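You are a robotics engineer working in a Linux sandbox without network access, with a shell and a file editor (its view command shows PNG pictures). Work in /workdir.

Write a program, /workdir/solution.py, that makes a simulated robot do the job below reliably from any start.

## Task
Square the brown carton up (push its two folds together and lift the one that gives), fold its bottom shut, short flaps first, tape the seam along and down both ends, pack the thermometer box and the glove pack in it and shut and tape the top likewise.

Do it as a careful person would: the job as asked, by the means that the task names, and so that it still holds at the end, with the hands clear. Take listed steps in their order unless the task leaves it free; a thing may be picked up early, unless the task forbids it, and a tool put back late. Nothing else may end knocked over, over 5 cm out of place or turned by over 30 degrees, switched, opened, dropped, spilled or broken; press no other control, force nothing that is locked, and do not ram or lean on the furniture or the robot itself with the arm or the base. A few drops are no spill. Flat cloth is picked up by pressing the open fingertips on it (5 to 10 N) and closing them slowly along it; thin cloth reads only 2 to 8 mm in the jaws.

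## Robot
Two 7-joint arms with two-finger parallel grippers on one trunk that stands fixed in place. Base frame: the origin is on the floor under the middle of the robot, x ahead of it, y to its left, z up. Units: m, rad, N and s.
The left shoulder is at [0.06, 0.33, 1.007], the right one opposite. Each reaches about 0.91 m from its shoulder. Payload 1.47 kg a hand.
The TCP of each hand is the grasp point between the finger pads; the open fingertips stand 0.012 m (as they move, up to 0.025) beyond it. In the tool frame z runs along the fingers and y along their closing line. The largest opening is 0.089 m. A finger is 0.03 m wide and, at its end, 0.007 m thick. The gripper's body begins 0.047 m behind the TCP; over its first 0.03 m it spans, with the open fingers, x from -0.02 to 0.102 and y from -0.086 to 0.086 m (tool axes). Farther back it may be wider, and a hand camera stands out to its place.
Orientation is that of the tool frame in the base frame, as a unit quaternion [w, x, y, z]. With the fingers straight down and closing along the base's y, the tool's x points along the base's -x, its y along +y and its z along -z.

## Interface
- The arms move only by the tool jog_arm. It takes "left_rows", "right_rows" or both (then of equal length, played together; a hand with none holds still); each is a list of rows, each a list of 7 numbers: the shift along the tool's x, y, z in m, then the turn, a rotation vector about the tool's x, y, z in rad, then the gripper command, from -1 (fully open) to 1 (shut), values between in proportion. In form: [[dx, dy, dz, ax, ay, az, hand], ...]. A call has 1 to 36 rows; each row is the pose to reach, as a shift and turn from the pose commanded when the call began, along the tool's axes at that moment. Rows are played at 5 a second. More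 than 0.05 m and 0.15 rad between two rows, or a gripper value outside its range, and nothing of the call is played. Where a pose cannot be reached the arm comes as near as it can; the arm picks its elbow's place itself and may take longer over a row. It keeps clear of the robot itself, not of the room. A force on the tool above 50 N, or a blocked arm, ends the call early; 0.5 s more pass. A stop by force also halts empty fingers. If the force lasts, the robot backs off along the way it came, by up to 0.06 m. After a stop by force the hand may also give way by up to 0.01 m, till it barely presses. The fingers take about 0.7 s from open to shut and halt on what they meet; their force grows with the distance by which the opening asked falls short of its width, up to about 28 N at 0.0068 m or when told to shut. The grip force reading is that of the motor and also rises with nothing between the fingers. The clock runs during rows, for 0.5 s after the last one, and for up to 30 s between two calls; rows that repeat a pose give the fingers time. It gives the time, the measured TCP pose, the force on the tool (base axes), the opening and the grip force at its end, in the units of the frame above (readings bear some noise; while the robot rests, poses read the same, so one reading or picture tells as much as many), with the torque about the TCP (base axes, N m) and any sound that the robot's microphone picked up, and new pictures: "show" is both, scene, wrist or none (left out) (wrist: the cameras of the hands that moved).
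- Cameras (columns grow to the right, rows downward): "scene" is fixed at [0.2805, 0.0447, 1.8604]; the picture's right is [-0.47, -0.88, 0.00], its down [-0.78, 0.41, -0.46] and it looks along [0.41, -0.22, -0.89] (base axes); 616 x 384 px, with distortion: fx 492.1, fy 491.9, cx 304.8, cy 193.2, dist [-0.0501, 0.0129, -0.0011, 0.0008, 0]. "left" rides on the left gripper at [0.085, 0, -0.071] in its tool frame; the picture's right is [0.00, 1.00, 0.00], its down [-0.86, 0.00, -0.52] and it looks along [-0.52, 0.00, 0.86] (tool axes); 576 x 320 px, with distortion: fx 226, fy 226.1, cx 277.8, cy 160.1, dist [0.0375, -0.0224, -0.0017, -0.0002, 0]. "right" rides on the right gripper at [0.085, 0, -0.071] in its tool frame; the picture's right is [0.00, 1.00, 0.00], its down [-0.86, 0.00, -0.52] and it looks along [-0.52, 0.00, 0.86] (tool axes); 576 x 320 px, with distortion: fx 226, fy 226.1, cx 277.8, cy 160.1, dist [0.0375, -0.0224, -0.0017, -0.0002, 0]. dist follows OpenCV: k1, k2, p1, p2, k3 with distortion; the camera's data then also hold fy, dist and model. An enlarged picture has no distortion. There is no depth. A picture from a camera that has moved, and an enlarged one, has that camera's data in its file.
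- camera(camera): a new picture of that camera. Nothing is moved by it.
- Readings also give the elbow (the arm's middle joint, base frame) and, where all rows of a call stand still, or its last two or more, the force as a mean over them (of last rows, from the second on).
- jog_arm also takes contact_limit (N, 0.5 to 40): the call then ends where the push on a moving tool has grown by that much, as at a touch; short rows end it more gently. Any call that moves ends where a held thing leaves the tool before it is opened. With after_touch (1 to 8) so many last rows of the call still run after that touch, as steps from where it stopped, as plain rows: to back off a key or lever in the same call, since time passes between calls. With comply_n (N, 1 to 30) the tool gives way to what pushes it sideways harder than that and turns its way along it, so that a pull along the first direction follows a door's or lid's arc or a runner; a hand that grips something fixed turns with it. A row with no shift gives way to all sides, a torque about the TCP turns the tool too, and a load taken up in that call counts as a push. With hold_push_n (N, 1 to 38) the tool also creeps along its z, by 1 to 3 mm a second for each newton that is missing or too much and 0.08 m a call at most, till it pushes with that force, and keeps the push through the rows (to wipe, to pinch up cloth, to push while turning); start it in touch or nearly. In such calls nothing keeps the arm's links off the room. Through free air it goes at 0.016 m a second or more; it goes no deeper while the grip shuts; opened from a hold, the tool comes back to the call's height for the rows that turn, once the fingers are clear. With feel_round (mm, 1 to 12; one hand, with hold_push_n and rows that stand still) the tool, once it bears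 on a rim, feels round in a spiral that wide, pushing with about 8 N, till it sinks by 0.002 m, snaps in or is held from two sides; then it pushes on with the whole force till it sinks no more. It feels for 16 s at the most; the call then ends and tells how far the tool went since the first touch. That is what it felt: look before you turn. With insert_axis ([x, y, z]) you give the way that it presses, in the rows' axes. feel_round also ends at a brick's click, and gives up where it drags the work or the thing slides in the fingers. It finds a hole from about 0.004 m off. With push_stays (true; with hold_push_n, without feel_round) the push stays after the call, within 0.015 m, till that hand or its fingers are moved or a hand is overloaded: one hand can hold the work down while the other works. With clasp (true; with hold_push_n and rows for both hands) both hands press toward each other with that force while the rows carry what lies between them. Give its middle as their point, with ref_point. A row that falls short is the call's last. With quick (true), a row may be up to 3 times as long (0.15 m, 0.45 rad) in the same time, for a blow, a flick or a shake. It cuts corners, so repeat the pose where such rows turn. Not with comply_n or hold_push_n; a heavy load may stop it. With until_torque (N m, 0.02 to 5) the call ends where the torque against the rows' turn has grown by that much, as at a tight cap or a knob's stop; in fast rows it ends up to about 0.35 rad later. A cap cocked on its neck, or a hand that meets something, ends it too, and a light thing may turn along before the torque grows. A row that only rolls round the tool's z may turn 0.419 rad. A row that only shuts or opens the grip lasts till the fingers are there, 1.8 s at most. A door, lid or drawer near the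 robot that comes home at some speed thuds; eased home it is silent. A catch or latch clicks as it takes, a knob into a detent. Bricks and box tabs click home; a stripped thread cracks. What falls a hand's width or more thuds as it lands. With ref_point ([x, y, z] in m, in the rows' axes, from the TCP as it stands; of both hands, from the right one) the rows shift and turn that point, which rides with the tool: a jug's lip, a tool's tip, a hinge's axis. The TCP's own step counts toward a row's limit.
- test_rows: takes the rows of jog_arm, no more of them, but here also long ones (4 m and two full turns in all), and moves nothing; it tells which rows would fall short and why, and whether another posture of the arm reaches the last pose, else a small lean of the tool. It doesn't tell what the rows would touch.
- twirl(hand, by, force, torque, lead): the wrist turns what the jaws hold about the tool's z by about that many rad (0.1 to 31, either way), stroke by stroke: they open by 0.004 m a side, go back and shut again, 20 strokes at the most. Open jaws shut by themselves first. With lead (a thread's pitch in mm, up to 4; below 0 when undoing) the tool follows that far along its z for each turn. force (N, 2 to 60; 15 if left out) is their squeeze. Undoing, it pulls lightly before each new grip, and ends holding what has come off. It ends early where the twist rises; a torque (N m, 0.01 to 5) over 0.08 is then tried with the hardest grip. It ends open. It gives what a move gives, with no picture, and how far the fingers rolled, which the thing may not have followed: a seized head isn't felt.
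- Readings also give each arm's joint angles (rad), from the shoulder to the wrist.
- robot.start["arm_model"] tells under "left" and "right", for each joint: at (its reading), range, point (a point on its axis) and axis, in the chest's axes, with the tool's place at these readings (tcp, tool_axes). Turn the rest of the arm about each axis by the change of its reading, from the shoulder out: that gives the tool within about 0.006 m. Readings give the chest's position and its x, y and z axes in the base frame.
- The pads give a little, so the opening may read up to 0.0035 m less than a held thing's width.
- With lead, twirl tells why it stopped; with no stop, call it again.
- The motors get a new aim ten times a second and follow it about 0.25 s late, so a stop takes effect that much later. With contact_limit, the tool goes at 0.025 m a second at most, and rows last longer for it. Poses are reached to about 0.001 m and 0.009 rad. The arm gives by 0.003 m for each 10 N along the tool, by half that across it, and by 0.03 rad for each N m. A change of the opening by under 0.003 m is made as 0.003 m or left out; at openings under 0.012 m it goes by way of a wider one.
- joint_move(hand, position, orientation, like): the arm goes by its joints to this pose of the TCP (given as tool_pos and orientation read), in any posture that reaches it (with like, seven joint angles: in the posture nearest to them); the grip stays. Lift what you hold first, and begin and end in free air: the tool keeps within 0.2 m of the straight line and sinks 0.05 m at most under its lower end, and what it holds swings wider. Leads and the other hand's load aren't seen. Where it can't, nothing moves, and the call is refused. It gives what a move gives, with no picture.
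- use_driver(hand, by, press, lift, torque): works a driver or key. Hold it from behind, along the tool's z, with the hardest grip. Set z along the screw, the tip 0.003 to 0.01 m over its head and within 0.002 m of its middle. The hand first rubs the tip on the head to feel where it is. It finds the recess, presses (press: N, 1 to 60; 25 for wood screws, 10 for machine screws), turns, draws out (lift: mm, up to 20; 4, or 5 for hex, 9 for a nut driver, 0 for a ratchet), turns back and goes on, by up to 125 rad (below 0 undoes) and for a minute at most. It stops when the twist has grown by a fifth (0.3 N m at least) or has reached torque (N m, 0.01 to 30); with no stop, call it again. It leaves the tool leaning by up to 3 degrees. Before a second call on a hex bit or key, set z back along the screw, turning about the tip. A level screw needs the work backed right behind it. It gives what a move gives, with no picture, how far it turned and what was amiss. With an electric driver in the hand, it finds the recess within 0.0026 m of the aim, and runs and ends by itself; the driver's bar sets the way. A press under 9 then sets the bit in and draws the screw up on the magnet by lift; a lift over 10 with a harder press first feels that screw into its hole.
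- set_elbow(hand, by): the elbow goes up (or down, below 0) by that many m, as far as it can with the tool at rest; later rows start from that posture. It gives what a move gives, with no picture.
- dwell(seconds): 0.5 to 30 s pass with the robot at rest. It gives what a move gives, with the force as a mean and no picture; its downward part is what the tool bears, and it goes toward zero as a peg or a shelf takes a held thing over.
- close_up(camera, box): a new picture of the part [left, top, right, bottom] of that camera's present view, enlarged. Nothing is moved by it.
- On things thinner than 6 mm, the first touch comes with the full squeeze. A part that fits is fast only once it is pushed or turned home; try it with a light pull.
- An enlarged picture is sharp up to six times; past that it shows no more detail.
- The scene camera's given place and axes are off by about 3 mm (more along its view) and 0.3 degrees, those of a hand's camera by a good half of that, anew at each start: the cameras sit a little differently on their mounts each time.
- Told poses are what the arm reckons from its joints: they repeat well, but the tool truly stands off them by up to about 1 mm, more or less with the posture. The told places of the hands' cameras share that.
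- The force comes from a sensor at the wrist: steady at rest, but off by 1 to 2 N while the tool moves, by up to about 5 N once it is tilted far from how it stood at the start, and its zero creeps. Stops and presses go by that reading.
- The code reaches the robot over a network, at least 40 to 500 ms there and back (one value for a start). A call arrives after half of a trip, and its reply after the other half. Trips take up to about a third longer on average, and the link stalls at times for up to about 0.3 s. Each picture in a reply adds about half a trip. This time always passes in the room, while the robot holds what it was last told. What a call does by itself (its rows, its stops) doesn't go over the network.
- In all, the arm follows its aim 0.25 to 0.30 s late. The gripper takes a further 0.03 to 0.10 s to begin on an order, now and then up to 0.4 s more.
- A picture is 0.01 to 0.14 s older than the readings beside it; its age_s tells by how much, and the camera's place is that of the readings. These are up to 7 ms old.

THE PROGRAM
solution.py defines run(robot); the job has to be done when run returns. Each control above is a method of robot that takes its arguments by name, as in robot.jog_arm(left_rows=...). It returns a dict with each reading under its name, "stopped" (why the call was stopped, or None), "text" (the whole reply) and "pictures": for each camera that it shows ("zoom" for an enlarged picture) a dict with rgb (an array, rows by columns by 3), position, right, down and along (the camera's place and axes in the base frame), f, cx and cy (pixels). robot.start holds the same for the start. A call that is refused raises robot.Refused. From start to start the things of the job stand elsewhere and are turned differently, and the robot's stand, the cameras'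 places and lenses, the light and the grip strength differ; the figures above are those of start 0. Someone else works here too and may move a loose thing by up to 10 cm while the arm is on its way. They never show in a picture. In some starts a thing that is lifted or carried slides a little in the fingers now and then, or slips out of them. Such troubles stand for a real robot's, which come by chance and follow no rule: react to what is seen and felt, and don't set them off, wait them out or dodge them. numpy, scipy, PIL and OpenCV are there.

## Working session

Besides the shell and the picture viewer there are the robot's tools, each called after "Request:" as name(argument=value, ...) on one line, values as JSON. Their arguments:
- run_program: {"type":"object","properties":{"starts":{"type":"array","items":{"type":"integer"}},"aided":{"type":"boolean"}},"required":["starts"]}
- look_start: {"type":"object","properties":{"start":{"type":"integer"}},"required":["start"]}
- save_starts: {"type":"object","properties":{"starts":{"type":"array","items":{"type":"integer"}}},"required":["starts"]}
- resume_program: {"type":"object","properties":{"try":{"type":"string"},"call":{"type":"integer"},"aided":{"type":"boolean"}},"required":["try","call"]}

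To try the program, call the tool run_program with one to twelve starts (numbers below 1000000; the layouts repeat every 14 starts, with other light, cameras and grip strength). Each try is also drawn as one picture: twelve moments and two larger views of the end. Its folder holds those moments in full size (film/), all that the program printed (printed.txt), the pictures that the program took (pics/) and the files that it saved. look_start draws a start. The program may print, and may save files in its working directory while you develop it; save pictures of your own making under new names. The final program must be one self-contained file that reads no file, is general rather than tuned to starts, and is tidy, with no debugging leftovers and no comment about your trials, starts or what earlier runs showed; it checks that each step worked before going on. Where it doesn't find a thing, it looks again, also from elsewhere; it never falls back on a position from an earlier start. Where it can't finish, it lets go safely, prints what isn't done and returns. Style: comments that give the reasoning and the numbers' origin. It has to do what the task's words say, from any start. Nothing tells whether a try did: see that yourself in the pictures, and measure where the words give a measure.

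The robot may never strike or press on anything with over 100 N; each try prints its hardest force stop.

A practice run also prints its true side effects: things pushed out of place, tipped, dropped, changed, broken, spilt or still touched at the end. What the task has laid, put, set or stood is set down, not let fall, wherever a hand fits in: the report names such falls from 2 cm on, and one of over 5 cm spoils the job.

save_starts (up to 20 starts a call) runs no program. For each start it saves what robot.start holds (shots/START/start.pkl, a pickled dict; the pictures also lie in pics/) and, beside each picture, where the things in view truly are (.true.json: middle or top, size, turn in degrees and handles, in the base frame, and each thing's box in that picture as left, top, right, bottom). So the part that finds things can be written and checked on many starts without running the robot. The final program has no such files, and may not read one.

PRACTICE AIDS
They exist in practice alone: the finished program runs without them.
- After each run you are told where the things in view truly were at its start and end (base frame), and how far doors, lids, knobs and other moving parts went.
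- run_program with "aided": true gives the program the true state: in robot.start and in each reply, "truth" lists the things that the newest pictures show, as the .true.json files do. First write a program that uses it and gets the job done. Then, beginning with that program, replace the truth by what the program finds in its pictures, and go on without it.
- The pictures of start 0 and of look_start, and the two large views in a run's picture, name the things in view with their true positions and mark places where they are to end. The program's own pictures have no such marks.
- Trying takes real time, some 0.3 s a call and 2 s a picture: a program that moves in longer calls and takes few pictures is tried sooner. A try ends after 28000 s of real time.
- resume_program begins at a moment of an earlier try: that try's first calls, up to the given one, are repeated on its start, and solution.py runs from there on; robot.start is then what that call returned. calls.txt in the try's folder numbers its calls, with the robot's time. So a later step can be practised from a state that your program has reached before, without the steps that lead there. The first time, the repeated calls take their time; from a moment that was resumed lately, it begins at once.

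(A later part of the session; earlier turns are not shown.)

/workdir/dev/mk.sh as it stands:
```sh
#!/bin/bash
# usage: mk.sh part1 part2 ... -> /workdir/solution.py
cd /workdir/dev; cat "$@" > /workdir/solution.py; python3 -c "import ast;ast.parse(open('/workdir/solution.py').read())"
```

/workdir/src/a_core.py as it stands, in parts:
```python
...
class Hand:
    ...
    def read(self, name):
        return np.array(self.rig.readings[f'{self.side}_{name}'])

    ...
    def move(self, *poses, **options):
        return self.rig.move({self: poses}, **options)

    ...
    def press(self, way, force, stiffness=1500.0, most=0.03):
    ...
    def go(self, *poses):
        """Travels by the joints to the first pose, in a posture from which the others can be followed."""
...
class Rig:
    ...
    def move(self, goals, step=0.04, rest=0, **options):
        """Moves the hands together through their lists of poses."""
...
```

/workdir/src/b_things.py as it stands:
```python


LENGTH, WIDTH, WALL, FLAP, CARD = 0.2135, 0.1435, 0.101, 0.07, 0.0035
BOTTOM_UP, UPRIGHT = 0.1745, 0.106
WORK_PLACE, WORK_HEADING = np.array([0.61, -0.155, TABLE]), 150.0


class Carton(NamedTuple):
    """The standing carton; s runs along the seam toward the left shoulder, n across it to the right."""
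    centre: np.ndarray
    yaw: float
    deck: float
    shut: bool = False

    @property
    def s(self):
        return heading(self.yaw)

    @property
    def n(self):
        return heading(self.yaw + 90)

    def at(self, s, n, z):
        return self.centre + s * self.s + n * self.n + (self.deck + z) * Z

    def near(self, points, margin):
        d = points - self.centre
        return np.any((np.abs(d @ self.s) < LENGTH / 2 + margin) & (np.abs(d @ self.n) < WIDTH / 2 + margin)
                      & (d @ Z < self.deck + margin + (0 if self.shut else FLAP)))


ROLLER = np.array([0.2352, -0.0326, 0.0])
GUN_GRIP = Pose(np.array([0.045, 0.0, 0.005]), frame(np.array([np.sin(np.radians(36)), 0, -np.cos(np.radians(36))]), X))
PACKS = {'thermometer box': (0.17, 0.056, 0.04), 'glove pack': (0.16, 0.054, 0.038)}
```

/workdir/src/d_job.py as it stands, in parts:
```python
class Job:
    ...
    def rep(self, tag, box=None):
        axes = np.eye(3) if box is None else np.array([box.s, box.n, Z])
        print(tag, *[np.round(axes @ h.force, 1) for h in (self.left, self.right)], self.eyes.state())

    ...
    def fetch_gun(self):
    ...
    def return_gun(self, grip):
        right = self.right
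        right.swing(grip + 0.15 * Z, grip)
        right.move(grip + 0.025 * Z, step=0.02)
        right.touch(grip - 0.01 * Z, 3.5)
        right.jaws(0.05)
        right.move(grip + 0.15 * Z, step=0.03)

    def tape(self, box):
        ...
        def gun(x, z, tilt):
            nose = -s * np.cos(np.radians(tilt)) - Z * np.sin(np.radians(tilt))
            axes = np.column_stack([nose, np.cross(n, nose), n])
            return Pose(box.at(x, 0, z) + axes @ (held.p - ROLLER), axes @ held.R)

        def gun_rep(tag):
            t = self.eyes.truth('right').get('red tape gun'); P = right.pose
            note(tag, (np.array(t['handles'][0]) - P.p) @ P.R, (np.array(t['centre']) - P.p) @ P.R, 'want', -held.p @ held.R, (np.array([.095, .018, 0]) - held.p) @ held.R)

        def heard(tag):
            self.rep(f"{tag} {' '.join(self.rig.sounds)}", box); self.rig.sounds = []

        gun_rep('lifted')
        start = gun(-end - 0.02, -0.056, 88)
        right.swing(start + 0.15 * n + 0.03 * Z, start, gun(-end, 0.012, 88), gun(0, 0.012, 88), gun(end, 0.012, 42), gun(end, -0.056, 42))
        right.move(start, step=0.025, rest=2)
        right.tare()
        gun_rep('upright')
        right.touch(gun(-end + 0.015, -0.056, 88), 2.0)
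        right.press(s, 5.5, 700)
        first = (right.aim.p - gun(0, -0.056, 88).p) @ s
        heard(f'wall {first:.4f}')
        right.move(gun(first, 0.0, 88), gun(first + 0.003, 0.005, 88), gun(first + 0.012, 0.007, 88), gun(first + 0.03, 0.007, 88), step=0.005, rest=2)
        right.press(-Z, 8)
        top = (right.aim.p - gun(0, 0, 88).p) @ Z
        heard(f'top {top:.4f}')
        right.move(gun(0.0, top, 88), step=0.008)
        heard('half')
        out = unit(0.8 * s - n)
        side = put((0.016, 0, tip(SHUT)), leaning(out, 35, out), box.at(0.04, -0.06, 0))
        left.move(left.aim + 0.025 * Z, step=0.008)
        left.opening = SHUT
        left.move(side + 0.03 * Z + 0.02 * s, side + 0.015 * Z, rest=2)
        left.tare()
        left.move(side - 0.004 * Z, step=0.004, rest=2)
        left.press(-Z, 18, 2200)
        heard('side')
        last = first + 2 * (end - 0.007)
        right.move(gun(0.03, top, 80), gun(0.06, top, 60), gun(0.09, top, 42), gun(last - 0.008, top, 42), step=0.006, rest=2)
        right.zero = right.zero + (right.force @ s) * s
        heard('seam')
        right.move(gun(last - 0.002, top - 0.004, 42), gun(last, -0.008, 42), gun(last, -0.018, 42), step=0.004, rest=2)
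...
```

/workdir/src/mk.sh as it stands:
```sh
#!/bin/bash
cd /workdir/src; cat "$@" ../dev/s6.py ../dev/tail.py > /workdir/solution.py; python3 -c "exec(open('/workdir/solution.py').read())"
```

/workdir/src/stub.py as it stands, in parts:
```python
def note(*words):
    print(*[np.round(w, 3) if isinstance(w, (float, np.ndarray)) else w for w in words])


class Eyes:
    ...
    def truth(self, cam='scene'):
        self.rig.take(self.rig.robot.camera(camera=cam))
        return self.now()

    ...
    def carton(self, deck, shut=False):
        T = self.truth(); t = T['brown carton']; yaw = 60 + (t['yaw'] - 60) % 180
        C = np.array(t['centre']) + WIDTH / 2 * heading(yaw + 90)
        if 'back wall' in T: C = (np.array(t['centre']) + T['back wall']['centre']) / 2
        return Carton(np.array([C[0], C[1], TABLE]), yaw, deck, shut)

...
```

```bash
cd /workdir; for f in base e3 e4 e7 e8 e9 e10 e16 off mont; do echo "### $f"; cat dev/$f.py; done
```

```text
### base
import numpy as np, cv2
from scipy.spatial.transform import Rotation as Rot
np.set_printoptions(precision=4, suppress=True, linewidth=160)
X, Y, Z = np.eye(3)
def unit(v):
    v = np.asarray(v, float); return v / np.linalg.norm(v)
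def rot(axis, deg):
    return Rot.from_rotvec(unit(axis) * np.radians(deg)).as_matrix()
def frame(z, x=None, y=None):
    z = unit(z)
    if x is not None:
        x = unit(np.asarray(x, float) - z * (z @ np.asarray(x, float))); y = np.cross(z, x)
    else:
        y = unit(np.asarray(y, float) - z * (z @ np.asarray(y, float))); x = np.cross(y, z)
    return np.column_stack([x, y, z])
def q2m(q): return Rot.from_quat([q[1], q[2], q[3], q[0]]).as_matrix()
def m2q(R):
    q = Rot.from_matrix(R).as_quat(); return [q[3], q[0], q[1], q[2]]
def logm(R): return Rot.from_matrix(R).as_rotvec()
def expm(v): return Rot.from_rotvec(v).as_matrix()
DOWN = frame(-Z, x=-X)
def grip_for(width): return float(np.clip(1 - 2 * width / 0.0887, -1, 1))
class Bot:
    def __init__(s, robot):
        s.r = robot; s.last = robot.start
        s.cmd = {h: s.pose(h) for h in ('left', 'right')}
        s.grip = {h: (1.0 if s.last[h + '_grasp_force'] > 5 else grip_for(s.last[h + '_grip_width'])) for h in ('left', 'right')}
    def pose(s, h): return np.array(s.last[h + '_tool_pos']), q2m(s.last[h + '_orientation'])
    def force(s, h): return np.array(s.last[h + '_wrist_force'])
    def torque(s, h): return np.array(s.last[h + '_torque'])
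    def width(s, h): return s.last[h + '_grip_width']
    def joints(s, h): return np.array(s.last[h + '_joint angles'])
    def take(s, r):
        s.last = {**s.last, 'heard': None, **r}; return r
    def play(s, paths, **kw):
        """paths: hand -> list of (p, R, grip), one per row."""
        n = max(len(v) for v in paths.values())
        paths = {h: list(v) + [v[-1]] * (n - len(v)) for h, v in paths.items()}
        for i in range(0, n, 36):
            args = {}
            for h, v in paths.items():
                p0, R0 = s.cmd[h]
                args[h + '_rows'] = [[*map(float, R0.T @ (p - p0)), *map(float, logm(R0.T @ R)), float(g)] for p, R, g in v[i:i + 36]]
            r = s.take(s.r.jog_arm(**args, **kw))
            for h, v in paths.items():
                p, R, g = v[i:i + 36][-1]
                s.grip[h] = g
                short = [k for k in r if k.startswith(h + ' hand')]
                if short: print('SHORT', short[0][:60], str(r[short[0]])[:80])
                s.cmd[h] = s.pose(h) if r['stopped'] or short else (p, R)
            if r['stopped']:
                print('STOP', r['stopped'][:70]); return r
        return r
    def move(s, left=None, right=None, step=0.04, turn=0.12, hold=0, **kw):
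        """each hand: (p,R,g) or list of these; None entries keep the value."""
        goals = {h: (v if isinstance(v, list) else [v]) for h, v in (('left', left), ('right', right)) if v is not None}
        m = max(len(v) for v in goals.values())
        cur = {h: (*s.cmd[h], s.grip[h]) for h in goals}; paths = {h: [] for h in goals}
        for k in range(m):
            nxt = {}
            for h, v in goals.items():
                w = tuple(v[min(k, len(v) - 1)]) + (None,) * 3
                nxt[h] = tuple(c if x is None else (np.asarray(x, float) if j < 2 else x) for j, (x, c) in enumerate(zip(w[:3], cur[h])))
            n = max(1, *[int(np.ceil(max(np.linalg.norm(nxt[h][0] - cur[h][0]) / step, np.linalg.norm(logm(cur[h][1].T @ nxt[h][1])) / turn) - 1e-6)) for h in goals])
            for h in goals:
                (p0, R0, g0), (p1, R1, g1) = cur[h], nxt[h]; w = logm(R0.T @ R1)
                paths[h] += [(p0 + (p1 - p0) * i / n, R0 @ expm(w * i / n), g1) for i in range(1, n + 1)]
            cur = nxt
        for h in goals: paths[h] += [paths[h][-1]] * hold
        return s.play(paths, **kw)
    def jmove(s, h, p, R, like=None):
        kw = {} if like is None else {'like': [float(x) for x in like]}
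        r = s.take(s.r.joint_move(hand=h, position=[float(x) for x in p], orientation=[float(x) for x in m2q(R)], **kw))
        s.cmd[h] = s.pose(h) if r['stopped'] else (np.array(p, float), R)
        if r['stopped']: print('STOP', r['stopped'][:70])
        return r
    def pic(s, cam):
        r = s.r.camera(camera=cam); s.truth = r.get('truth'); return r['pictures'][cam]
    def zoom(s, cam, box): return s.r.close_up(camera=cam, box=[int(x) for x in box])['pictures']['zoom']
    def say(s, tag=''):
        out = f"{tag} t={s.last['time_s']:.0f}"
        for h in ('left', 'right'):
            p, R = s.pose(h)
            out += f" | {h[0]} p={p} e={np.round(1000*(p - s.cmd[h][0]),1)} a={np.degrees(np.linalg.norm(logm(R.T@s.cmd[h][1]))):.1f} F={np.round(s.force(h),1)} w={s.width(h):.4f}"
        print(out)
def project(pic, P):
    d = np.atleast_2d(P) - pic['position']; z = d @ pic['along']
    x, y = d @ pic['right'] / z, d @ pic['down'] / z
    k1, k2, p1, p2, k3 = pic.get('dist', np.zeros(5)); r2 = x * x + y * y
    k = 1 + k1 * r2 + k2 * r2 ** 2 + k3 * r2 ** 3
    xd = x * k + 2 * p1 * x * y + p2 * (r2 + 2 * x * x); yd = y * k + p1 * (r2 + 2 * y * y) + 2 * p2 * x * y
    return np.column_stack([pic['f'] * xd + pic['cx'], pic.get('fy', pic['f']) * yd + pic['cy']])
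def zoom_at(b, cam, pic, P, half):
    c = project(pic, P)[0]; d = (np.asarray(P) - pic['position']) @ pic['along']; r = half * pic['f'] / d
    H, W = pic['rgb'].shape[:2]
    return b.zoom(cam, [max(0, c[0] - r * W / H), max(0, c[1] - r), min(W, c[0] + r * W / H), min(H, c[1] + r)])
CAM_P = np.array([0.085, 0, -0.071]); CAM_A = unit([-0.517, 0, 0.856]); CAM_D = unit([-0.856, 0, -0.517])
def look_pose(target, along, dist, up):
    """tool pose whose camera looks along `along` at target, picture's up toward `up`"""
    a = unit(along); d = unit(-np.asarray(up, float) + a * (a @ np.asarray(up, float))); r = np.cross(d, a)
    R = np.column_stack([r, d, a]) @ np.column_stack([Y, CAM_D, CAM_A]).T
    return np.asarray(target) - a * dist - R @ CAM_P, R
def about(pose, c, axis, deg):
    Q=rot(axis,deg); return c+Q@(pose[0]-c), Q@pose[1]
def lean(out, deg, cam):
    """tool pointing down, its wrist leaning by deg toward `out`, camera toward `cam`"""
    a=np.radians(deg); return frame(-Z*np.cos(a)-unit(out)*np.sin(a), x=cam)
### e3
def wall(b):
    T = truth(b.last)
    for n in ('left wall','right wall'):
        if n in T: return T[n]['now']
    return 180-T['back wall']['now'] if 'back wall' in T else -1
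def main(robot):
    b = Bot(robot); A = {h:Arm(robot.start, h) for h in ('left','right')}
    g = grip_for(0.045); first=True
    lead = np.array([-0.016, 0, 0.023])
    t = truth(robot.start)['brown carton']; C = np.array(t['centre']); C[2] = 0.72
    u = rot(Z, t['yaw']) @ X
    for tl, zl, tr, zr in ((5,0.0035,13,0.0092),(5,0.0035,13,0.0105),(5,0.0045,8,0.008),(-4,0.001,13,0.0095)):
        RL = frame(-Z*np.cos(np.radians(tl)) + u*np.sin(np.radians(tl)), x=-u)
        RR = frame(-Z*np.cos(np.radians(tr)) - u*np.sin(np.radians(tr)), x=u)
        pL = C - 0.105*u - 0.008*u + zl*Z - RL@lead
        pR = C + 0.245*u + 0.008*u + zr*Z - RR@lead
        if first:
            for h, p, R in (('left', pL, RL), ('right', pR, RR)):
                q = best_q(A[h], p + 0.15*Z, R); goq(b, A[h], h, q)
            first=False
        b.move(left=(pL+0.02*Z, RL, g), right=(pR+0.02*Z, RR, g))
        b.move(left=(pL,), right=(pR,))
        b.move(left=(pL+0.011*u,), right=(pR-0.011*u,), step=0.003, hold=2)
        def rep():
            print(np.round([b.force('left')@u,b.force('left')[2],b.force('right')@u,b.force('right')[2]],1), np.round([1000*((b.pose(h)[0]+b.pose(h)[1]@lead)[2]-0.72) for h in ('left','right')],1), wall(b))
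        print('trial',tl,zl,tr,zr); rep()
        b.move(left=(b.cmd['left'][0]+0.003*u+0.006*Z,), right=(b.cmd['right'][0]-0.003*u+0.006*Z,), step=0.002, hold=2); rep()
        for k in range(4):
            b.move(right=(b.cmd['right'][0]-0.004*u,), left=(b.cmd['left'][0]+0.004*u,), step=0.002, hold=2); rep()
            if wall(b)>4: break
        if wall(b)>4: break
        b.move(left=(b.cmd['left'][0]-0.005*Z,), right=(b.cmd['right'][0]-0.005*Z,), step=0.002)
        b.move(left=(pL,), right=(pR,), step=0.005)
    b.pic('right'); b.pic('left'); b.pic('scene')
### e4
def wall(b):
    T = truth(b.last)
    for n in ('left wall','right wall'):
        if n in T: return T[n]['now']
    return 180-T['back wall']['now'] if 'back wall' in T else -1
def main(robot):
    b = Bot(robot)
    u = rot(Z, -89) @ X; lead = np.array([-0.016, 0, 0.023])
    def rep(tag):
        print(tag, np.round([b.force('left')@u,b.force('left')[2],b.force('right')@u,b.force('right')[2]],1), np.round([1000*((b.pose(h)[0]+b.pose(h)[1]@lead)[2]-0.72) for h in ('left','right')],1), wall(b), angles(b.last))
    p0 = b.cmd['right'][0]; l0=b.cmd['left'][0]; a0=4.8; RR=b.cmd['right'][1]; g=b.grip['right']
    arc = lambda k: 0.14*(np.cos(np.radians(k))*u + np.sin(np.radians(k))*Z)
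    for a, rel in ((8,0.002),(12,0.004),(20,0.006),(30,0.007),(45,0.007),(60,0.007),(75,0.007),(90,0.007)):
        b.move(right=[(p0+arc(k)-arc(4.8)+rel*u,) for k in np.linspace(a0,a,5)[1:]], left=(l0-rel*u-0.003*Z,), hold=2); rep(a); a0=a
    b.pic('scene'); b.pic('right'); b.pic('left')
    for a in (80,70,60,50,40):
        b.move(right=[(p0+arc(k)-arc(4.8)+(rel+0.004)*u,) for k in np.linspace(a0,a,3)[1:]], hold=2); rep(a); a0=a
    b.take(robot.dwell(seconds=10)); rep('wait')
### e7
def main(robot):
    b = Bot(robot); A = {h:Arm(START6, h) for h in ('left','right')}
    u = rot(Z, -89) @ X; v = np.cross(Z, u); w = Z
    b.move(left=(b.cmd['left'][0]-0.004*u,), right=(b.cmd['right'][0]+0.02*u,))
    b.move(left=(b.cmd['left'][0]+0.25*Z,), right=(b.cmd['right'][0]+0.15*Z,))
    b.move(left=(b.cmd['left'][0]-0.2*u,))
    b.take(robot.camera(camera='scene')); T=truth(b.last); print(angles(b.last))
    F=np.array(T['brown carton']['centre']); th=np.radians(180-T['back wall']['now'])
    Bk=F+0.1435*(np.cos(th)*u+np.sin(th)*w); print(Bk, T['back wall'])
    a=35; z=rot(Z,a)@v; R=frame(z,x=np.cross(Z,z)); p=Bk+0.03*u-(0.0505+0.045)*v
    q=A['right'].ik(p-0.07*z,R,[-0.41,0.51,0.05,2.58,2.16,1.52,1.6])[0]
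    goq(b,A['right'],'right',A['right'].ik(p-0.1*z+0.1*Z,R,q)[0])
    b.move(right=[(p-0.07*z,R,grip_for(0.035)),(p,)],step=0.02); b.say('at'); b.pic('right')
    b.move(right=(p,R,1),hold=4); b.say('pinch'); sf(b)
    b.move(right=(p+0.15*Z,),step=0.03,hold=2); b.say('lift'); sf(b); print(b.torque('right'))
    C0=np.column_stack([u,v,w]); 
    s=rot(Z,160)@X; C1=np.column_stack([s,-Z,np.cross(s,-Z)]); Q=C1@C0.T
    W=np.array([0.63,-0.17,0.72+0.1205]); Bk1=W+0.072*C1[:,2]+0.04*s
    p1=Bk1+Q@(p-Bk); R1=Q@R
    b.move(right=(p1+0.05*Z,R1),hold=2); b.say('turned'); print(b.joints('right'))
    b.take(robot.camera(camera='scene')); sf(b)
    b.move(right=(p1-0.02*Z,),contact_limit=3,step=0.004); b.say('down'); print(p1)
    b.take(robot.camera(camera='scene')); 
    for n,t in truth(b.last).items():
        if 'wall' in n or 'flap' in n or 'carton' in n: print(n,t.get('centre'),t.get('axis'),t.get('pivot'),t.get('now'))
### e8
def main(robot):
    b = Bot(robot); A = {h:Arm(START6, h) for h in ('left','right')}
    u = rot(Z, -89) @ X; v = np.cross(Z, u); w = Z
    p,R=b.cmd['right']
    C0=np.column_stack([u,v,w]); off=C0.T@(0.03*u-(0.0505+0.045)*v)
    s=rot(Z,160)@X; C1=np.column_stack([s,-Z,np.cross(s,-Z)]); Q=C1@C0.T; n=C1[:,2]
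    W=np.array([0.63,-0.15,0.72+0.1205]); Bk1=W+0.072*n+0.04*s
    p1=Bk1+C1@off; R1=Q@R
    q0=b.joints('right'); q1=best_q(A['right'],p1+0.08*Z,R1); print(q0,q1)
    b.move(right=(p+0.1*Z,)); swing(b,A['right'],'right',p1+0.12*Z,R1,q1); print(b.joints('right'))
    b.move(right=(p1+0.02*Z,R1),hold=2); b.say('turned')
    b.take(robot.camera(camera='scene')); sf(b)
    b.move(right=(p1-0.02*Z,),contact_limit=3,step=0.004); b.say('down'); print(p1)
    b.take(robot.camera(camera='scene')); T=truth(b.last); sf(b)
    # left pinch on the front flap
    F=np.array(T['brown carton']['centre']); 
    RL=frame(-Z*np.cos(0.5)-s*np.sin(0.5),x=-s); pL=F-0.07*s+0.0955*Z
    goq(b,A['left'],'left',best_q(A['left'],pL-0.1*RL[:,2]+0.03*Z,RL))
    b.move(left=[(pL-0.07*RL[:,2],RL,grip_for(0.04)),(pL,)],step=0.02); b.say('lat')
    b.move(left=(pL,RL,1),hold=4); b.say('lpinch'); b.take(robot.camera(camera='scene')); sf(b)
    th0=180-truth(b.last)['back wall']['now']
    arc=lambda a:0.1435*(np.cos(np.radians(a))*s+np.sin(np.radians(a))*n)
    pr=b.cmd['right'][0]; a0=th0; f0=b.force('right'); l0=b.force('left')
    for a in (70,80,90,100,110,120,110,100,90,80):
        b.move(right=[(pr+(arc(k)-arc(th0))*0.5,) for k in np.linspace(a0,a,3)[1:]],left=[(pL-(arc(k)-arc(th0))*0.5,) for k in np.linspace(a0,a,3)[1:]],hold=3); a0=a
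        f=b.force('right')-f0; l=b.force('left')-l0
        print(a,np.round([f@s,f@n,l@s,l@n],1),np.round([b.torque('right')[2],b.torque('left')[2]],2),angles(b.last))
### e9
def main(robot):
    b = Bot(robot); A = {h:Arm(START6, h) for h in ('left','right')}
    s=rot(Z,160)@X; n=np.cross(s,-Z)
    p=b.cmd['right'][0]; d=np.array([-0.0,0.04,0])
    b.move(right=[(p+0.01*Z,),(p+0.01*Z+d,),(p+d,)],step=0.02)
    b.take(robot.camera(camera='scene')); T=truth(b.last); sf(b)
    F=np.array(T['brown carton']['centre']); 
    RL=frame(-Z*np.cos(0.7)-s*np.sin(0.7),x=-s); pL=F-0.05*s+0.0955*Z
    print(best_q(A['left'],pL,RL))
    goq(b,A['left'],'left',best_q(A['left'],pL-0.1*RL[:,2]+0.03*Z,RL))
    b.move(left=[(pL-0.07*RL[:,2],RL,grip_for(0.04)),(pL,)],step=0.02); b.say('lat')
    b.move(left=(pL,RL,1),hold=4); b.say('lpinch'); b.take(robot.camera(camera='scene')); sf(b)
    th0=180-truth(b.last)['back wall']['now']
    arc=lambda a:0.1435*(np.cos(np.radians(a))*s+np.sin(np.radians(a))*n)
    pr=b.cmd['right'][0]; a0=th0; f0=b.force('right'); l0=b.force('left')
    for a in (60,70,80,90,100,110,120,110,100,90,80):
        b.move(right=[(pr+(arc(k)-arc(th0))*0.7,) for k in np.linspace(a0,a,3)[1:]],left=[(pL-(arc(k)-arc(th0))*0.3,) for k in np.linspace(a0,a,3)[1:]],hold=3); a0=a
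        f=b.force('right')-f0; l=b.force('left')-l0
        print(a,np.round([f@s,f@n,l@s,l@n],1),np.round([b.torque('right')[2],b.torque('left')[2]],2),angles(b.last))
### e10
def main(robot):
    b = Bot(robot); A = {h:Arm(START6, h) for h in ('left','right')}
    s=rot(Z,160)@X; n=np.cross(s,-Z)
    pL,RL=b.cmd['left']
    def rest():
        pL=b.cmd['left'][0]
        b.move(left=(pL+0.004*Z,RL,grip_for(0.07)),hold=4); b.move(right=(b.cmd['right'][0]+0.004*Z,),hold=3); b.take(robot.camera(camera='scene')); sf(b,'rest')
        b.take(robot.dwell(seconds=10)); sf(b,'rest10'); b.move(right=(b.cmd['right'][0]-0.004*Z,),hold=1)
    rest()
    for amax in (135,150):
        T=truth(b.last); F=np.array(T['brown carton']['centre']); pL=F-0.08*s+0.103*Z; pL[2]=0.942
        b.move(left=(pL,RL)); b.move(left=(pL,RL,1),hold=4)
        th0=180-truth(b.last)['back wall']['now']
        arc=lambda a:0.1435*(np.cos(np.radians(a))*s+np.sin(np.radians(a))*n)
        pr=b.cmd['right'][0]; a0=th0; f0=b.force('right'); l0=b.force('left')
        for a in (90,120,amax,90):
            b.move(right=[(pr+(arc(k)-arc(th0))*0.7,) for k in np.linspace(a0,a,6)[1:]],left=[(pL-(arc(k)-arc(th0))*0.3,) for k in np.linspace(a0,a,6)[1:]],hold=3); a0=a
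            f=b.force('right')-f0; l=b.force('left')-l0
            print(a,np.round([f@s,f@n,l@s,l@n],1),angles(b.last))
        b.say()
        rest()
### e16
def main(robot):
    b = Bot(robot); A = {h:Arm(START6, h) for h in ('left','right')}
    C0,s,n=cframe(b); C=np.array([0.617,-0.14,C0[2]])
    p,R=about(b.cmd['right'],C0,Z,-5); p=p+C-C0
    b.move(right=[(b.cmd['right'][0]+0.01*Z,),(p+0.01*Z,R),(p+0.001*Z,)],step=0.02)
    b.move(right=(None,None,grip_for(0.03)),hold=2); b.move(right=(b.cmd['right'][0]-0.1*b.cmd['right'][1][:,2]+0.05*Z,))
    C,s,n=cframe(b,-2)
    def rep(tag): print(tag,*[np.round([(b.force(h)-f0[h])@k for k in (s,n,Z)],1) for h in ('left','right')],err(b),angles(b.last))
    Rs={'left':lean(s,30,s),'right':lean(-s,-12,-s)}; E={'left':1,'right':-1}
    def P(h,x,z): return C+E[h]*(0.1068-x)*s+(0.048+z)*Z-Rs[h]@np.array([0,0,0.025]),Rs[h],1
    way=((-0.04,0.09),(-0.03,0.05),(0.0,0.048),(0.015,0.042),(0.03,0.03),(0.04,0.015),(0.045,0.0),(0.047,-0.015),(0.045,-0.03))
    b.move(right=P('right',0,0.12))
    start_at(b,A,'left',[P('left',-0.06,0.13)]+[P('left',*w) for w in way])
    b.move(**{h:[P(h,*w) for w in way[:2]] for h in E},hold=2); f0={h:b.force(h) for h in E}
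    b.move(**{h:[P(h,*w) for w in way[2:]] for h in E},step=0.01,hold=2); rep('in')
    b.move(**{h:P(h,0.04,0.11) for h in E},step=0.02,hold=2); C,s,n=cframe(b,-1); rep('rest')
    RL=lean(s,70,s); hinge=C-0.072*n+0.052*Z; pL=hinge+0.085*s+0.047*Z
    fold=[about((pL,RL),hinge,np.cross(Z,n),be) for be in (0,10,20,30,40,50,60,70)]
    pre=(pL-0.06*RL[:,2]+0.07*Z,RL,grip_for(0.03))
    b.move(left=(b.cmd['left'][0]+0.08*s-0.05*n,)); start_at(b,A,'left',[pre]+fold)
    RR=lean(n,0,n); H=C+0.025*n+(0.048+0.012)*Z
    b.move(right=[(H+0.12*Z,RR,-1),(H+0.035*Z,)],hold=2); f0={h:b.force(h) for h in E}
    b.move(right=(H-0.006*Z,),step=0.01,hold=2); rep('hold')
    b.move(left=[pre,(pL-0.06*RL[:,2],),(pL,)],step=0.02); b.move(left=(None,None,1),hold=4); rep('pinch')
    for w in fold[1:]:
        b.move(left=w,hold=1); rep('f')
    b.pic('scene'); b.pic('right'); b.pic('left')
### off
import pickle, json, sys
exec(open('/workdir/dev/base.py').read()); exec(open('/workdir/dev/kin.py').read())
def load(i): return pickle.load(open(f'/workdir/shots/{i}/start.pkl','rb'))
S=load(8); A={h:Arm(S,h) for h in ('left','right')}
rng=np.random.default_rng(0)
def sols(h,p,R,n=30):
    a=A[h]; out=[]
    for k in range(n):
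        q0=a.at if k==0 else a.at+rng.normal(0,1,7)*[.5,.4,.7,.5,1.5,.8,2.5]
        q,ok=a.ik(np.array(p,float),R,np.clip(q0,a.lim[:,0],a.lim[:,1]))
        if ok: out.append(q)
    return out
import glob
def lp(path):
    d=json.load(open(path[:-4]+'.json')); d={k:(np.array(v) if isinstance(v,list) else v) for k,v in d.items()}
    d['rgb']=cv2.imread(path)[:,:,::-1].copy(); return d
def ray(pic,uv):
    K=np.array([[pic['f'],0,pic['cx']],[0,pic.get('fy',pic['f']),pic['cy']],[0,0,1]])
    n=cv2.undistortPoints(np.array(uv,float).reshape(-1,1,2),K,np.array(pic.get('dist',np.zeros(5)),float)).reshape(-1,2)
    return n[:,:1]*pic['right']+n[:,1:]*pic['down']+pic['along']
def onz(pic,uv,z):
    r=ray(pic,uv); return pic['position']+r*((z-pic['position'][2])/r[:,2:3])
def tri(obs):
    M=np.zeros((3,3));v=np.zeros(3)
    for pic,uv in obs:
        r=unit(ray(pic,uv)[0]); P=np.eye(3)-np.outer(r,r); M+=P; v+=P@pic['position']
    x=np.linalg.solve(M,v); return x,[np.round(project(p,x)[0]-uv,1) for p,uv in obs]
def rectify(pic,o,e1,e2,n1,n2,res):
    a,b=np.meshgrid(np.arange(n1)*res,np.arange(n2)*res)
    P=np.asarray(o)+a.reshape(-1,1)*e1+b.reshape(-1,1)*e2
    m=project(pic,P).astype(np.float32).reshape(n2,n1,2)
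    return cv2.remap(pic['rgb'],m[...,0],m[...,1],cv2.INTER_LINEAR)
def save(im,name='a'): cv2.imwrite(f'/workdir/tmp/{name}.png',np.ascontiguousarray(im[:,:,::-1]))
### mont
import sys, glob, cv2, numpy as np, os
# mont.py run pattern cols [scale] [from to]
run = sorted(glob.glob('/workdir/runs/*'), key=os.path.getmtime)[-1] if sys.argv[1]=='last' else glob.glob(f'/workdir/runs/{sys.argv[1]}*')[0]
f = sorted(glob.glob(run + '/' + sys.argv[2]))
cols = int(sys.argv[3]); sc = float(sys.argv[4]) if len(sys.argv) > 4 else 1
if len(sys.argv) > 5: f = eval('f[' + sys.argv[5] + ']') if ':' in sys.argv[5] else [f[int(i)] for i in sys.argv[5].split(',')]
ims = []
for x in f:
    im = cv2.imread(x); im = cv2.resize(im, None, fx=sc, fy=sc, interpolation=cv2.INTER_AREA if sc < 1 else cv2.INTER_CUBIC)
    cv2.putText(im, os.path.basename(x)[:-4], (4, 14), 0, 0.5, (0, 255, 255), 1); ims.append(im)
H = max(i.shape[0] for i in ims); W = max(i.shape[1] for i in ims)
out = np.zeros((H * -(-len(ims) // cols), W * cols, 3), np.uint8)
for k, im in enumerate(ims): out[k // cols * H:k // cols * H + im.shape[0], k % cols * W:k % cols * W + im.shape[1]] = im
cv2.imwrite('/workdir/tmp/a.png', out); print(run, len(ims), out.shape)
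```

View /workdir/runs/042_start6/film.png

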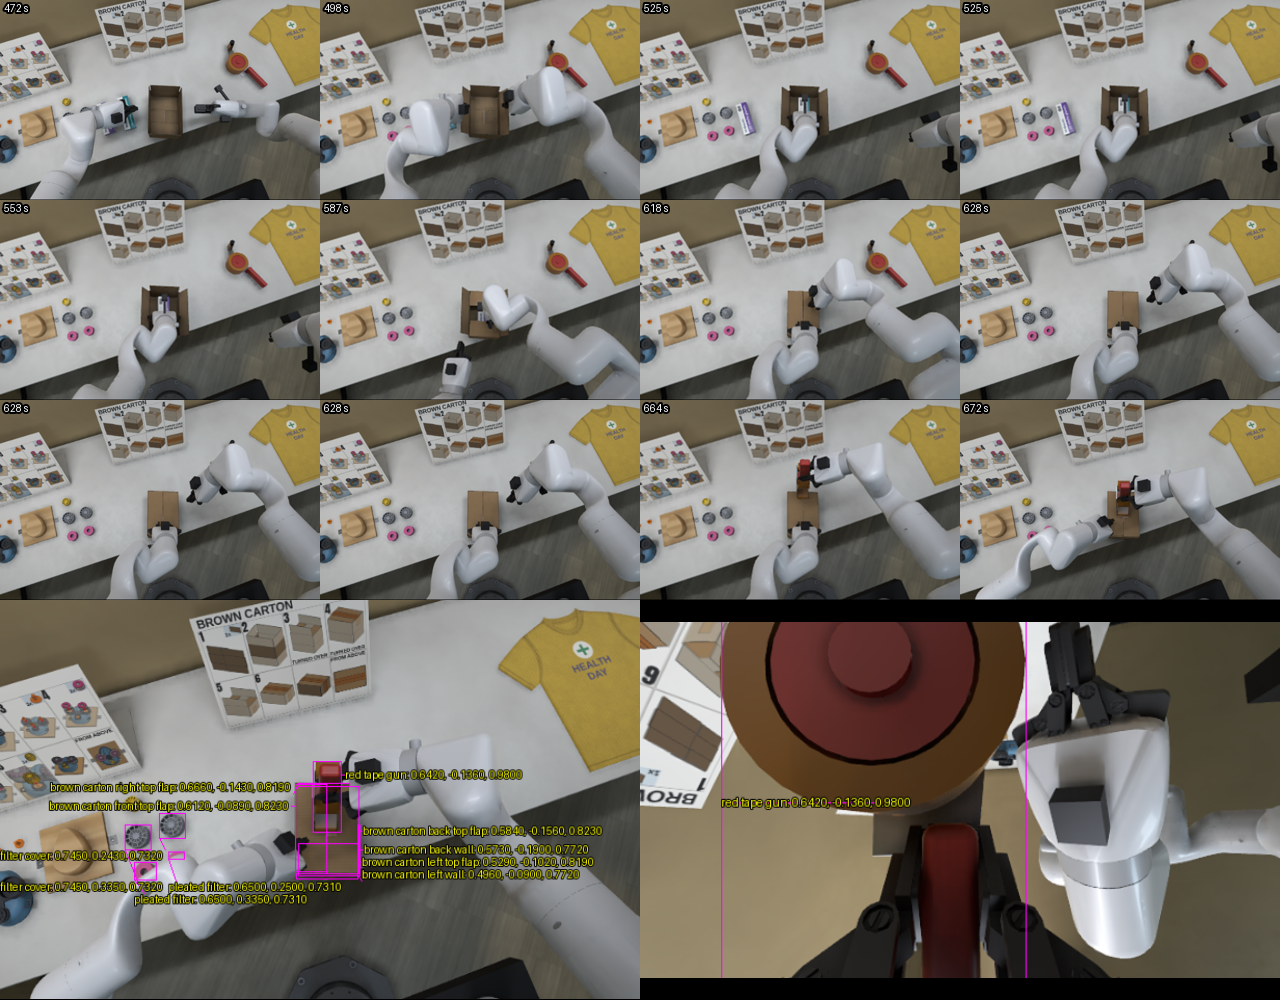

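```bash
cd /workdir; tail -22 runs/041_start6/printed.txt; echo; cat runs/033_start6/printed.txt | tail -30; cat dev/e19.py dev/e20.py
```

```text
(0.032, 0.035) [-1.2  7.2  2.8] [ 0.  -5.9  2.8] bT=-36 fT=-34 rw=92 F=[0.626, -0.065, 0.772] -19.0 t90
(0.043, 0.026) [-0.6  7.1  3.1] [ 0.2 -5.8  3. ] bT=-53 fT=-50 rw=92 F=[0.626, -0.065, 0.772] -19.0 t90
out [ 0.4  0.1 -0.2] [-0.   1.  -0.2] bT=-24 fT=-23 rw=92 F=[0.626, -0.064, 0.772] -19.0 t90
gap 0.015 0.016 [-0.5  0.6  1.9] [-0.7  0.3  0.4] bT=-24 fT=-23 rw=92 F=[0.626, -0.063, 0.772] -19.0 t90
gap 0.005 0.015 [ 3.9 -1.3 13.2] [-0.6  0.3  0.4] bT=-28 fT=-23 rw=92 F=[0.626, -0.063, 0.772] -19.0 t90
open [ 0.1 -0.7  4. ] [-0.8  0.2  0.3] bT=-31 fT=-28 rw=92 F=[0.626, -0.062, 0.773] -19.0 t90
out [-0.2 -0.2  1.8] [-0.8  0.4  0.5] bT=-24 fT=-23 rw=92 F=[0.625, -0.061, 0.772] -19.0 t90
[0.604, -0.131, 0.747]
gap 0.0 0.001 [-0.2 -0.1  2.7] [-0.9  0.3  0.2] bT=-24 fT=-23 rw=92 F=[0.625, -0.061, 0.773] -19.0 t90
open [-0.2  0.   1. ] [-0.8  0.5  0.2] bT=-24 fT=-23 rw=92 F=[0.625, -0.061, 0.772] -19.0 t90
out [-0.5 -0.1  0.7] [-0.8  0.5  0. ] bT=-24 fT=-23 rw=92 F=[0.625, -0.061, 0.772] -19.0 t90
[0.604, -0.128, 0.786]
45 [3.  0.8 4.7] [-2.5  0.2  4.8] bT=-24 fT=-23 lT=36 rT=36 rw=92 F=[0.625, -0.061, 0.772] -19.0 t90
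near [-2.5  1.9  7.3] [-2.2  0.1  4.5] bT=-24 fT=-23 lT=92 rT=37 rw=92 F=[0.625, -0.061, 0.772] -19.0 t90
far [-0.   0.4  6. ] [-1.5  0.2  2.8] bT=-24 fT=-23 lT=95 rT=92 rw=92 F=[0.624, -0.061, 0.772] -19.0 t90
held [ 0.3  0.2 -0.3] [-0.7  0.7  4.2] bT=-24 fT=-23 lT=92 rT=92 rw=92 F=[0.624, -0.061, 0.772] -19.0 t90
pinch 0.0035 [-0.1 -0.3 -0.1] [-0.7  0.4  3.9] bT=-24 fT=-20 lT=92 rT=92 rw=92 F=[0.624, -0.061, 0.772] -19.0 t90
front [1.4 2.6 0.4] [-0.5 -1.6  3.6] bT=-24 fT=69 lT=92 rT=92 rw=92 F=[0.624, -0.06, 0.772] -19.0 t90
back [-0.1 -2.4 -1.8] [2.  4.9 9.2] bT=71 fT=69 lT=89 rT=89 rw=92 F=[0.625, -0.056, 0.772] -19.0 t90
let go [-0.   0.4 -0.3] [0.8 3.8 8.2] bT=71 fT=39 lT=89 rT=88 rw=92 F=[0.625, -0.056, 0.772] -18.0 t90
hold [ 1.7 -2.3 12.6] [-0.1 -0.   0. ] bT=89 fT=90 lT=90 rT=90 rw=92 F=[0.625, -0.056, 0.772] -18.0 t90
off [ 1.7 -2.1 12.6] [-0.3 -0.3 -0.3] bT=89 fT=90 lT=90 rT=90 rw=92 F=[0.625, -0.056, 0.772] -18.0 t90

{'l': 3, 'r': 66} ['stopped', 'text', 'time_s', 'right hand out of reach, approached as far as the arm can', "right joints allow a turn about the tool's z of", 'chest position', 'chest axes', 'truth', 'pictures'] time_s: 304.0
left_tool_pos: [0.5594, -0.1181, 0.9229]
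left_orientation: [0.066, 0.935, -0.234, 0.259]
left_wrist_force: [-0.4, 1.7, 13.5]
left_torque: [0.13, 0.08, 0.01]
left_grip_width: 0.0343
left_grasp_force: 3.8
left_joint angles: [0.552, 0.431, 0.209, 1.808, -0.511, 0.424, 0.646]
left_elbow: [
{'l': 3, 'r': 1}
{'name': 'red tape gun', 'centre': [0.772, -0.193, 0.986], 'size': [0.307, 0.125, 0.058], 'yaw': -103.0, 'tilt': 89, 'foot_top_z': [0.832, 1.14], 'handles': [[0.756, -0.186, 1.079]]} [ 0.7251 -0.177   0.8439]
pre [ 1.1 -1.1 13.6] [0. 0. 0.] {'l': 3, 'r': 3} [-134.    1.  -52.] bBf=90 bw=87 fBf=90 lBf=90 lw=93 rBf=90 rw=93 C=[0.619, -0.067, 0.841] yaw=160.0 tilt=90
(-0.122, -0.05) [ 1.1 -1.1 13.5] [-0.9  0.   0.5] {'l': 3, 'r': 2} [-122.    1.  -52.] bBf=90 bw=87 fBf=90 lBf=90 lw=93 rBf=90 rw=93 C=[0.619, -0.067, 0.841] yaw=160.0 tilt=90
(-0.115, -0.05) [ 1.2 -1.1 13.7] [-3.8 -0.4  0.1] {'l': 3, 'r': 2} [-120.    2.  -52.] bBf=90 bw=87 fBf=90 lBf=90 lw=93 rBf=90 rw=93 C=[0.619, -0.067, 0.841] yaw=160.0 tilt=90
(-0.112, -0.05) [ 1.5 -1.2 13.7] [-5.  -0.3  0.4] {'l': 3, 'r': 2} [-119.    2.  -52.] bBf=90 bw=87 fBf=90 lBf=90 lw=93 rBf=90 rw=93 C=[0.619, -0.067, 0.841] yaw=160.0 tilt=90
(-0.112, -0.035) [ 1.7 -1.1 13.7] [-5.1 -0.7  0.1] {'l': 3, 'r': 2} [-119.    2.  -37.] bBf=90 bw=87 fBf=90 lBf=90 lw=93 rBf=90 rw=93 C=[0.619, -0.067, 0.841] yaw=160.0 tilt=90
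(-0.112, -0.015) [ 2.1 -1.2 14.1] [-4.8 -0.3  0.2] {'l': 3, 'r': 2} [-119.    2.  -17.] bBf=90 bw=87 fBf=90 lBf=90 lw=93 rBf=90 rw=93 C=[0.619, -0.067, 0.841] yaw=160.0 tilt=90
(-0.112, 0) [ 1.4 -1.1 13.5] [-3.3 -0.2  2.4] {'l': 3, 'r': 2} [-116.    2.    1.] bBf=90 bw=87 fBf=90 lBf=90 lw=93 rBf=90 rw=93 C=[0.619, -0.067, 0.841] yaw=160.0 tilt=90
(-0.11, 0.003) [ 1.5 -1.2 13.7] [-3.5 -0.2  1.1] {'l': 3, 'r': 2} [-114.    2.    2.] bBf=90 bw=87 fBf=90 lBf=90 lw=93 rBf=90 rw=93 C=[0.619, -0.067, 0.841] yaw=160.0 tilt=90
(-0.105, 0.004) [ 1.7 -1.1 13.7] [-5.7 -0.4  2.9] {'l': 3, 'r': 2} [-113.    1.    4.] bBf=90 bw=87 fBf=90 lBf=90 lw=93 rBf=90 rw=93 C=[0.619, -0.067, 0.841] yaw=160.0 tilt=90
(-0.09, 0.004) [ 0.8 -0.9 13.3] [-1.1  0.1  9. ] {'l': 3, 'r': 6} [-89.  -1.   9.] bBf=90 bw=87 fBf=90 lBf=90 lw=93 rBf=90 rw=93 C=[0.619, -0.067, 0.841] yaw=160.0 tilt=90
(-0.07, 0.004) [ 1.  -0.8 13.3] [-1.5  0.2  8.9] {'l': 3, 'r': 6} [-69.  -1.  10.] bBf=90 bw=87 fBf=90 lBf=90 lw=93 rBf=90 rw=93 C=[0.619, -0.067, 0.841] yaw=160.0 tilt=90
(-0.05, 0.004) [ 1.  -0.9 13.3] [-1.1 -0.2  8.8] {'l': 3, 'r': 6} [-49.  -0.  10.] bBf=90 bw=87 fBf=90 lBf=90 lw=93 rBf=90 rw=93 C=[0.619, -0.067, 0.841] yaw=160.0 tilt=90
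['brown carton', 'thermometer box', 'inside', 'glove pack', 'right bottom flap', 'front bottom flap', 'back bottom flap', 'red tape gun', 'right wall', 'left bottom flap', 'back wall', 'left wall', 'pleated filter', 'filter cover']
def main(robot):
    b = Bot(robot); A = {h:Arm(START6, h) for h in ('left','right')}
    C,s,n=cframe(b,1); top=0.896; C[2]=0
    f0={'left':np.array([0.3,0,0]),'right':b.force('right')}
    def rep(tag):
        r=roller_of(b)-C-top*Z
        print(tag,*[np.round([(b.force(h)-f0[h])@k for k in (s,n,Z)],1) for h in ('left','right')],err(b),np.round([1000*r@k for k in (s,n,Z)]),angles(b.last).replace('lBf=89','').replace('rBf=89',''))
    pl=b.cmd['left'][0]; dn=((C-pl)@n)*n
    b.move(left=(pl+dn-0.008*Z,None,grip_for(0.035)),step=0.003,hold=3)
    P=lambda x,z,th: gun_pose(C+x*s+(top+z)*Z,s,th)
    first=[(P(-.14,-.03,90)[0]+0.14*n,P(0,0,90)[1]),P(-.14,-.05,90),P(-.122,0,90),P(-.11,.012,90),P(0,.012,70)]
    r=b.move(right=(b.cmd['right'][0]+0.1*Z,)); print(err(b), [k for k in r if not k.startswith(('left_','right_'))], r['text'][:300])
    b.cmd['right']=b.pose('right')
    Q=posture(A['right'],first); r=swing(b,A['right'],'right',*first[0],Q[0]); print(err(b))
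    b.move(right=P(-.135,-.05,90),hold=2); b.take(robot.camera(camera='right')); print(find(b,'red tape gun'),roller_of(b)); f0['right']=b.force('right'); rep('pre')
    if err(b)['r']>8: return
    for x,z in ((-.122,-.05),(-.115,-.05),(-.112,-.05),(-.112,-.035),(-.112,-.015),(-.112,0),(-.11,.003),(-.105,.004),(-.09,.004),(-.07,.004),(-.05,.004)):
        b.move(right=P(x,z,90),step=0.005,hold=2); rep((x,z))
    b.pic('left'); pic=b.pic('scene'); zoom_at(b,'scene',pic,C+top*Z-0.08*s,0.08); print([k for k in truth(b.last)])
def main(robot):
    b = Bot(robot); A = {h:Arm(START6, h) for h in ('left','right')}
    C,s,n=cframe(b,1); top=0.896; C[2]=0
    f0={'left':np.array([0.3,0,0]),'right':b.force('right')-9*Z+s}
    def rep(tag):
        r=roller_of(b)-C-top*Z
        print(tag,*[np.round([(b.force(h)-f0[h])@k for k in (s,n,Z)],1) for h in ('left','right')],np.round([1000*r@k for k in (s,n,Z)]),[ (k,v) for k,v in b.last.items() if 'sound' in k])
    P=lambda x,z,th: gun_pose(C+x*s+(top+z)*Z,s,th)
    b.cmd['right']=P(-.05,.004,90)
    for x,z in ((-.03,.004),(-.01,.004),(-.01,.02),(-.01,.05)):
        b.move(right=P(x,z,90),step=0.005,hold=2); rep((x,z))
    b.pic('left'); b.pic('right')
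    b.move(right=(b.cmd['right'][0]+0.06*n,),step=0.01,hold=2); rep('side')
    b.pic('left'); b.pic('right')
    b.move(right=(b.cmd['right'][0]+0.1*n,),step=0.01,hold=2); rep('side')
    b.pic('left'); pic=b.pic('scene'); zoom_at(b,'scene',pic,C+top*Z-0.05*s,0.1); print([k for k in truth(b.last)])
```

```bash
cd /workdir/src
python3 - <<'E'
import re
p='/workdir/src/d_job.py'; t=open(p).read()
t=t.replace("""        right.move(gun(first, 0.0, 88), gun(first + 0.003, 0.005, 88), gun(first + 0.012, 0.007, 88), gun(first + 0.03, 0.007, 88), step=0.005, rest=2)
""","""        for w in ((0, -0.04), (0, -0.025), (0, -0.012), (0, 0), (0.003, 0.005), (0.012, 0.007), (0.03, 0.007)):
            right.move(gun(first + w[0], w[1], 88), step=0.005, rest=2)
            heard(w)
""")
t=t.replace("""        gun_rep('lifted')
""","""        heard('fetched')
        left.press(-Z, 14)
        heard('pressed')
""").replace("        gun_rep('upright')\n","")
t=t.replace("""        left.move(side + 0.03 * Z + 0.02 * s, side + 0.015 * Z, rest=2)
""","""        left.move(left.aim + 0.05 * Z + 0.03 * s)
        left.go(side + 0.07 * Z + 0.03 * out, side)
        left.move(side + 0.015 * Z, rest=2)
""")
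open(p,'w').write(t)
E
cat > t1.py <<'E'
def main(robot):
    j=Job(robot); L,R=j.left,j.right
    box=j.eyes.carton(UPRIGHT,True); j.rig.in_the_way=box
    j.rep('resumed',box)
    grip=j.fetch_gun()
    j.tape(box)
    L.go(L.home)
    j.return_gun(grip)
    note(j.eyes.truth('right').get('red tape gun'))
    R.go(R.home)
    robot.close_up(camera='scene',box=[230,140,420,290])
E
./mk.sh a_core.py b_things.py stub.py d_job.py t1.py
```

```text
(no output)
```

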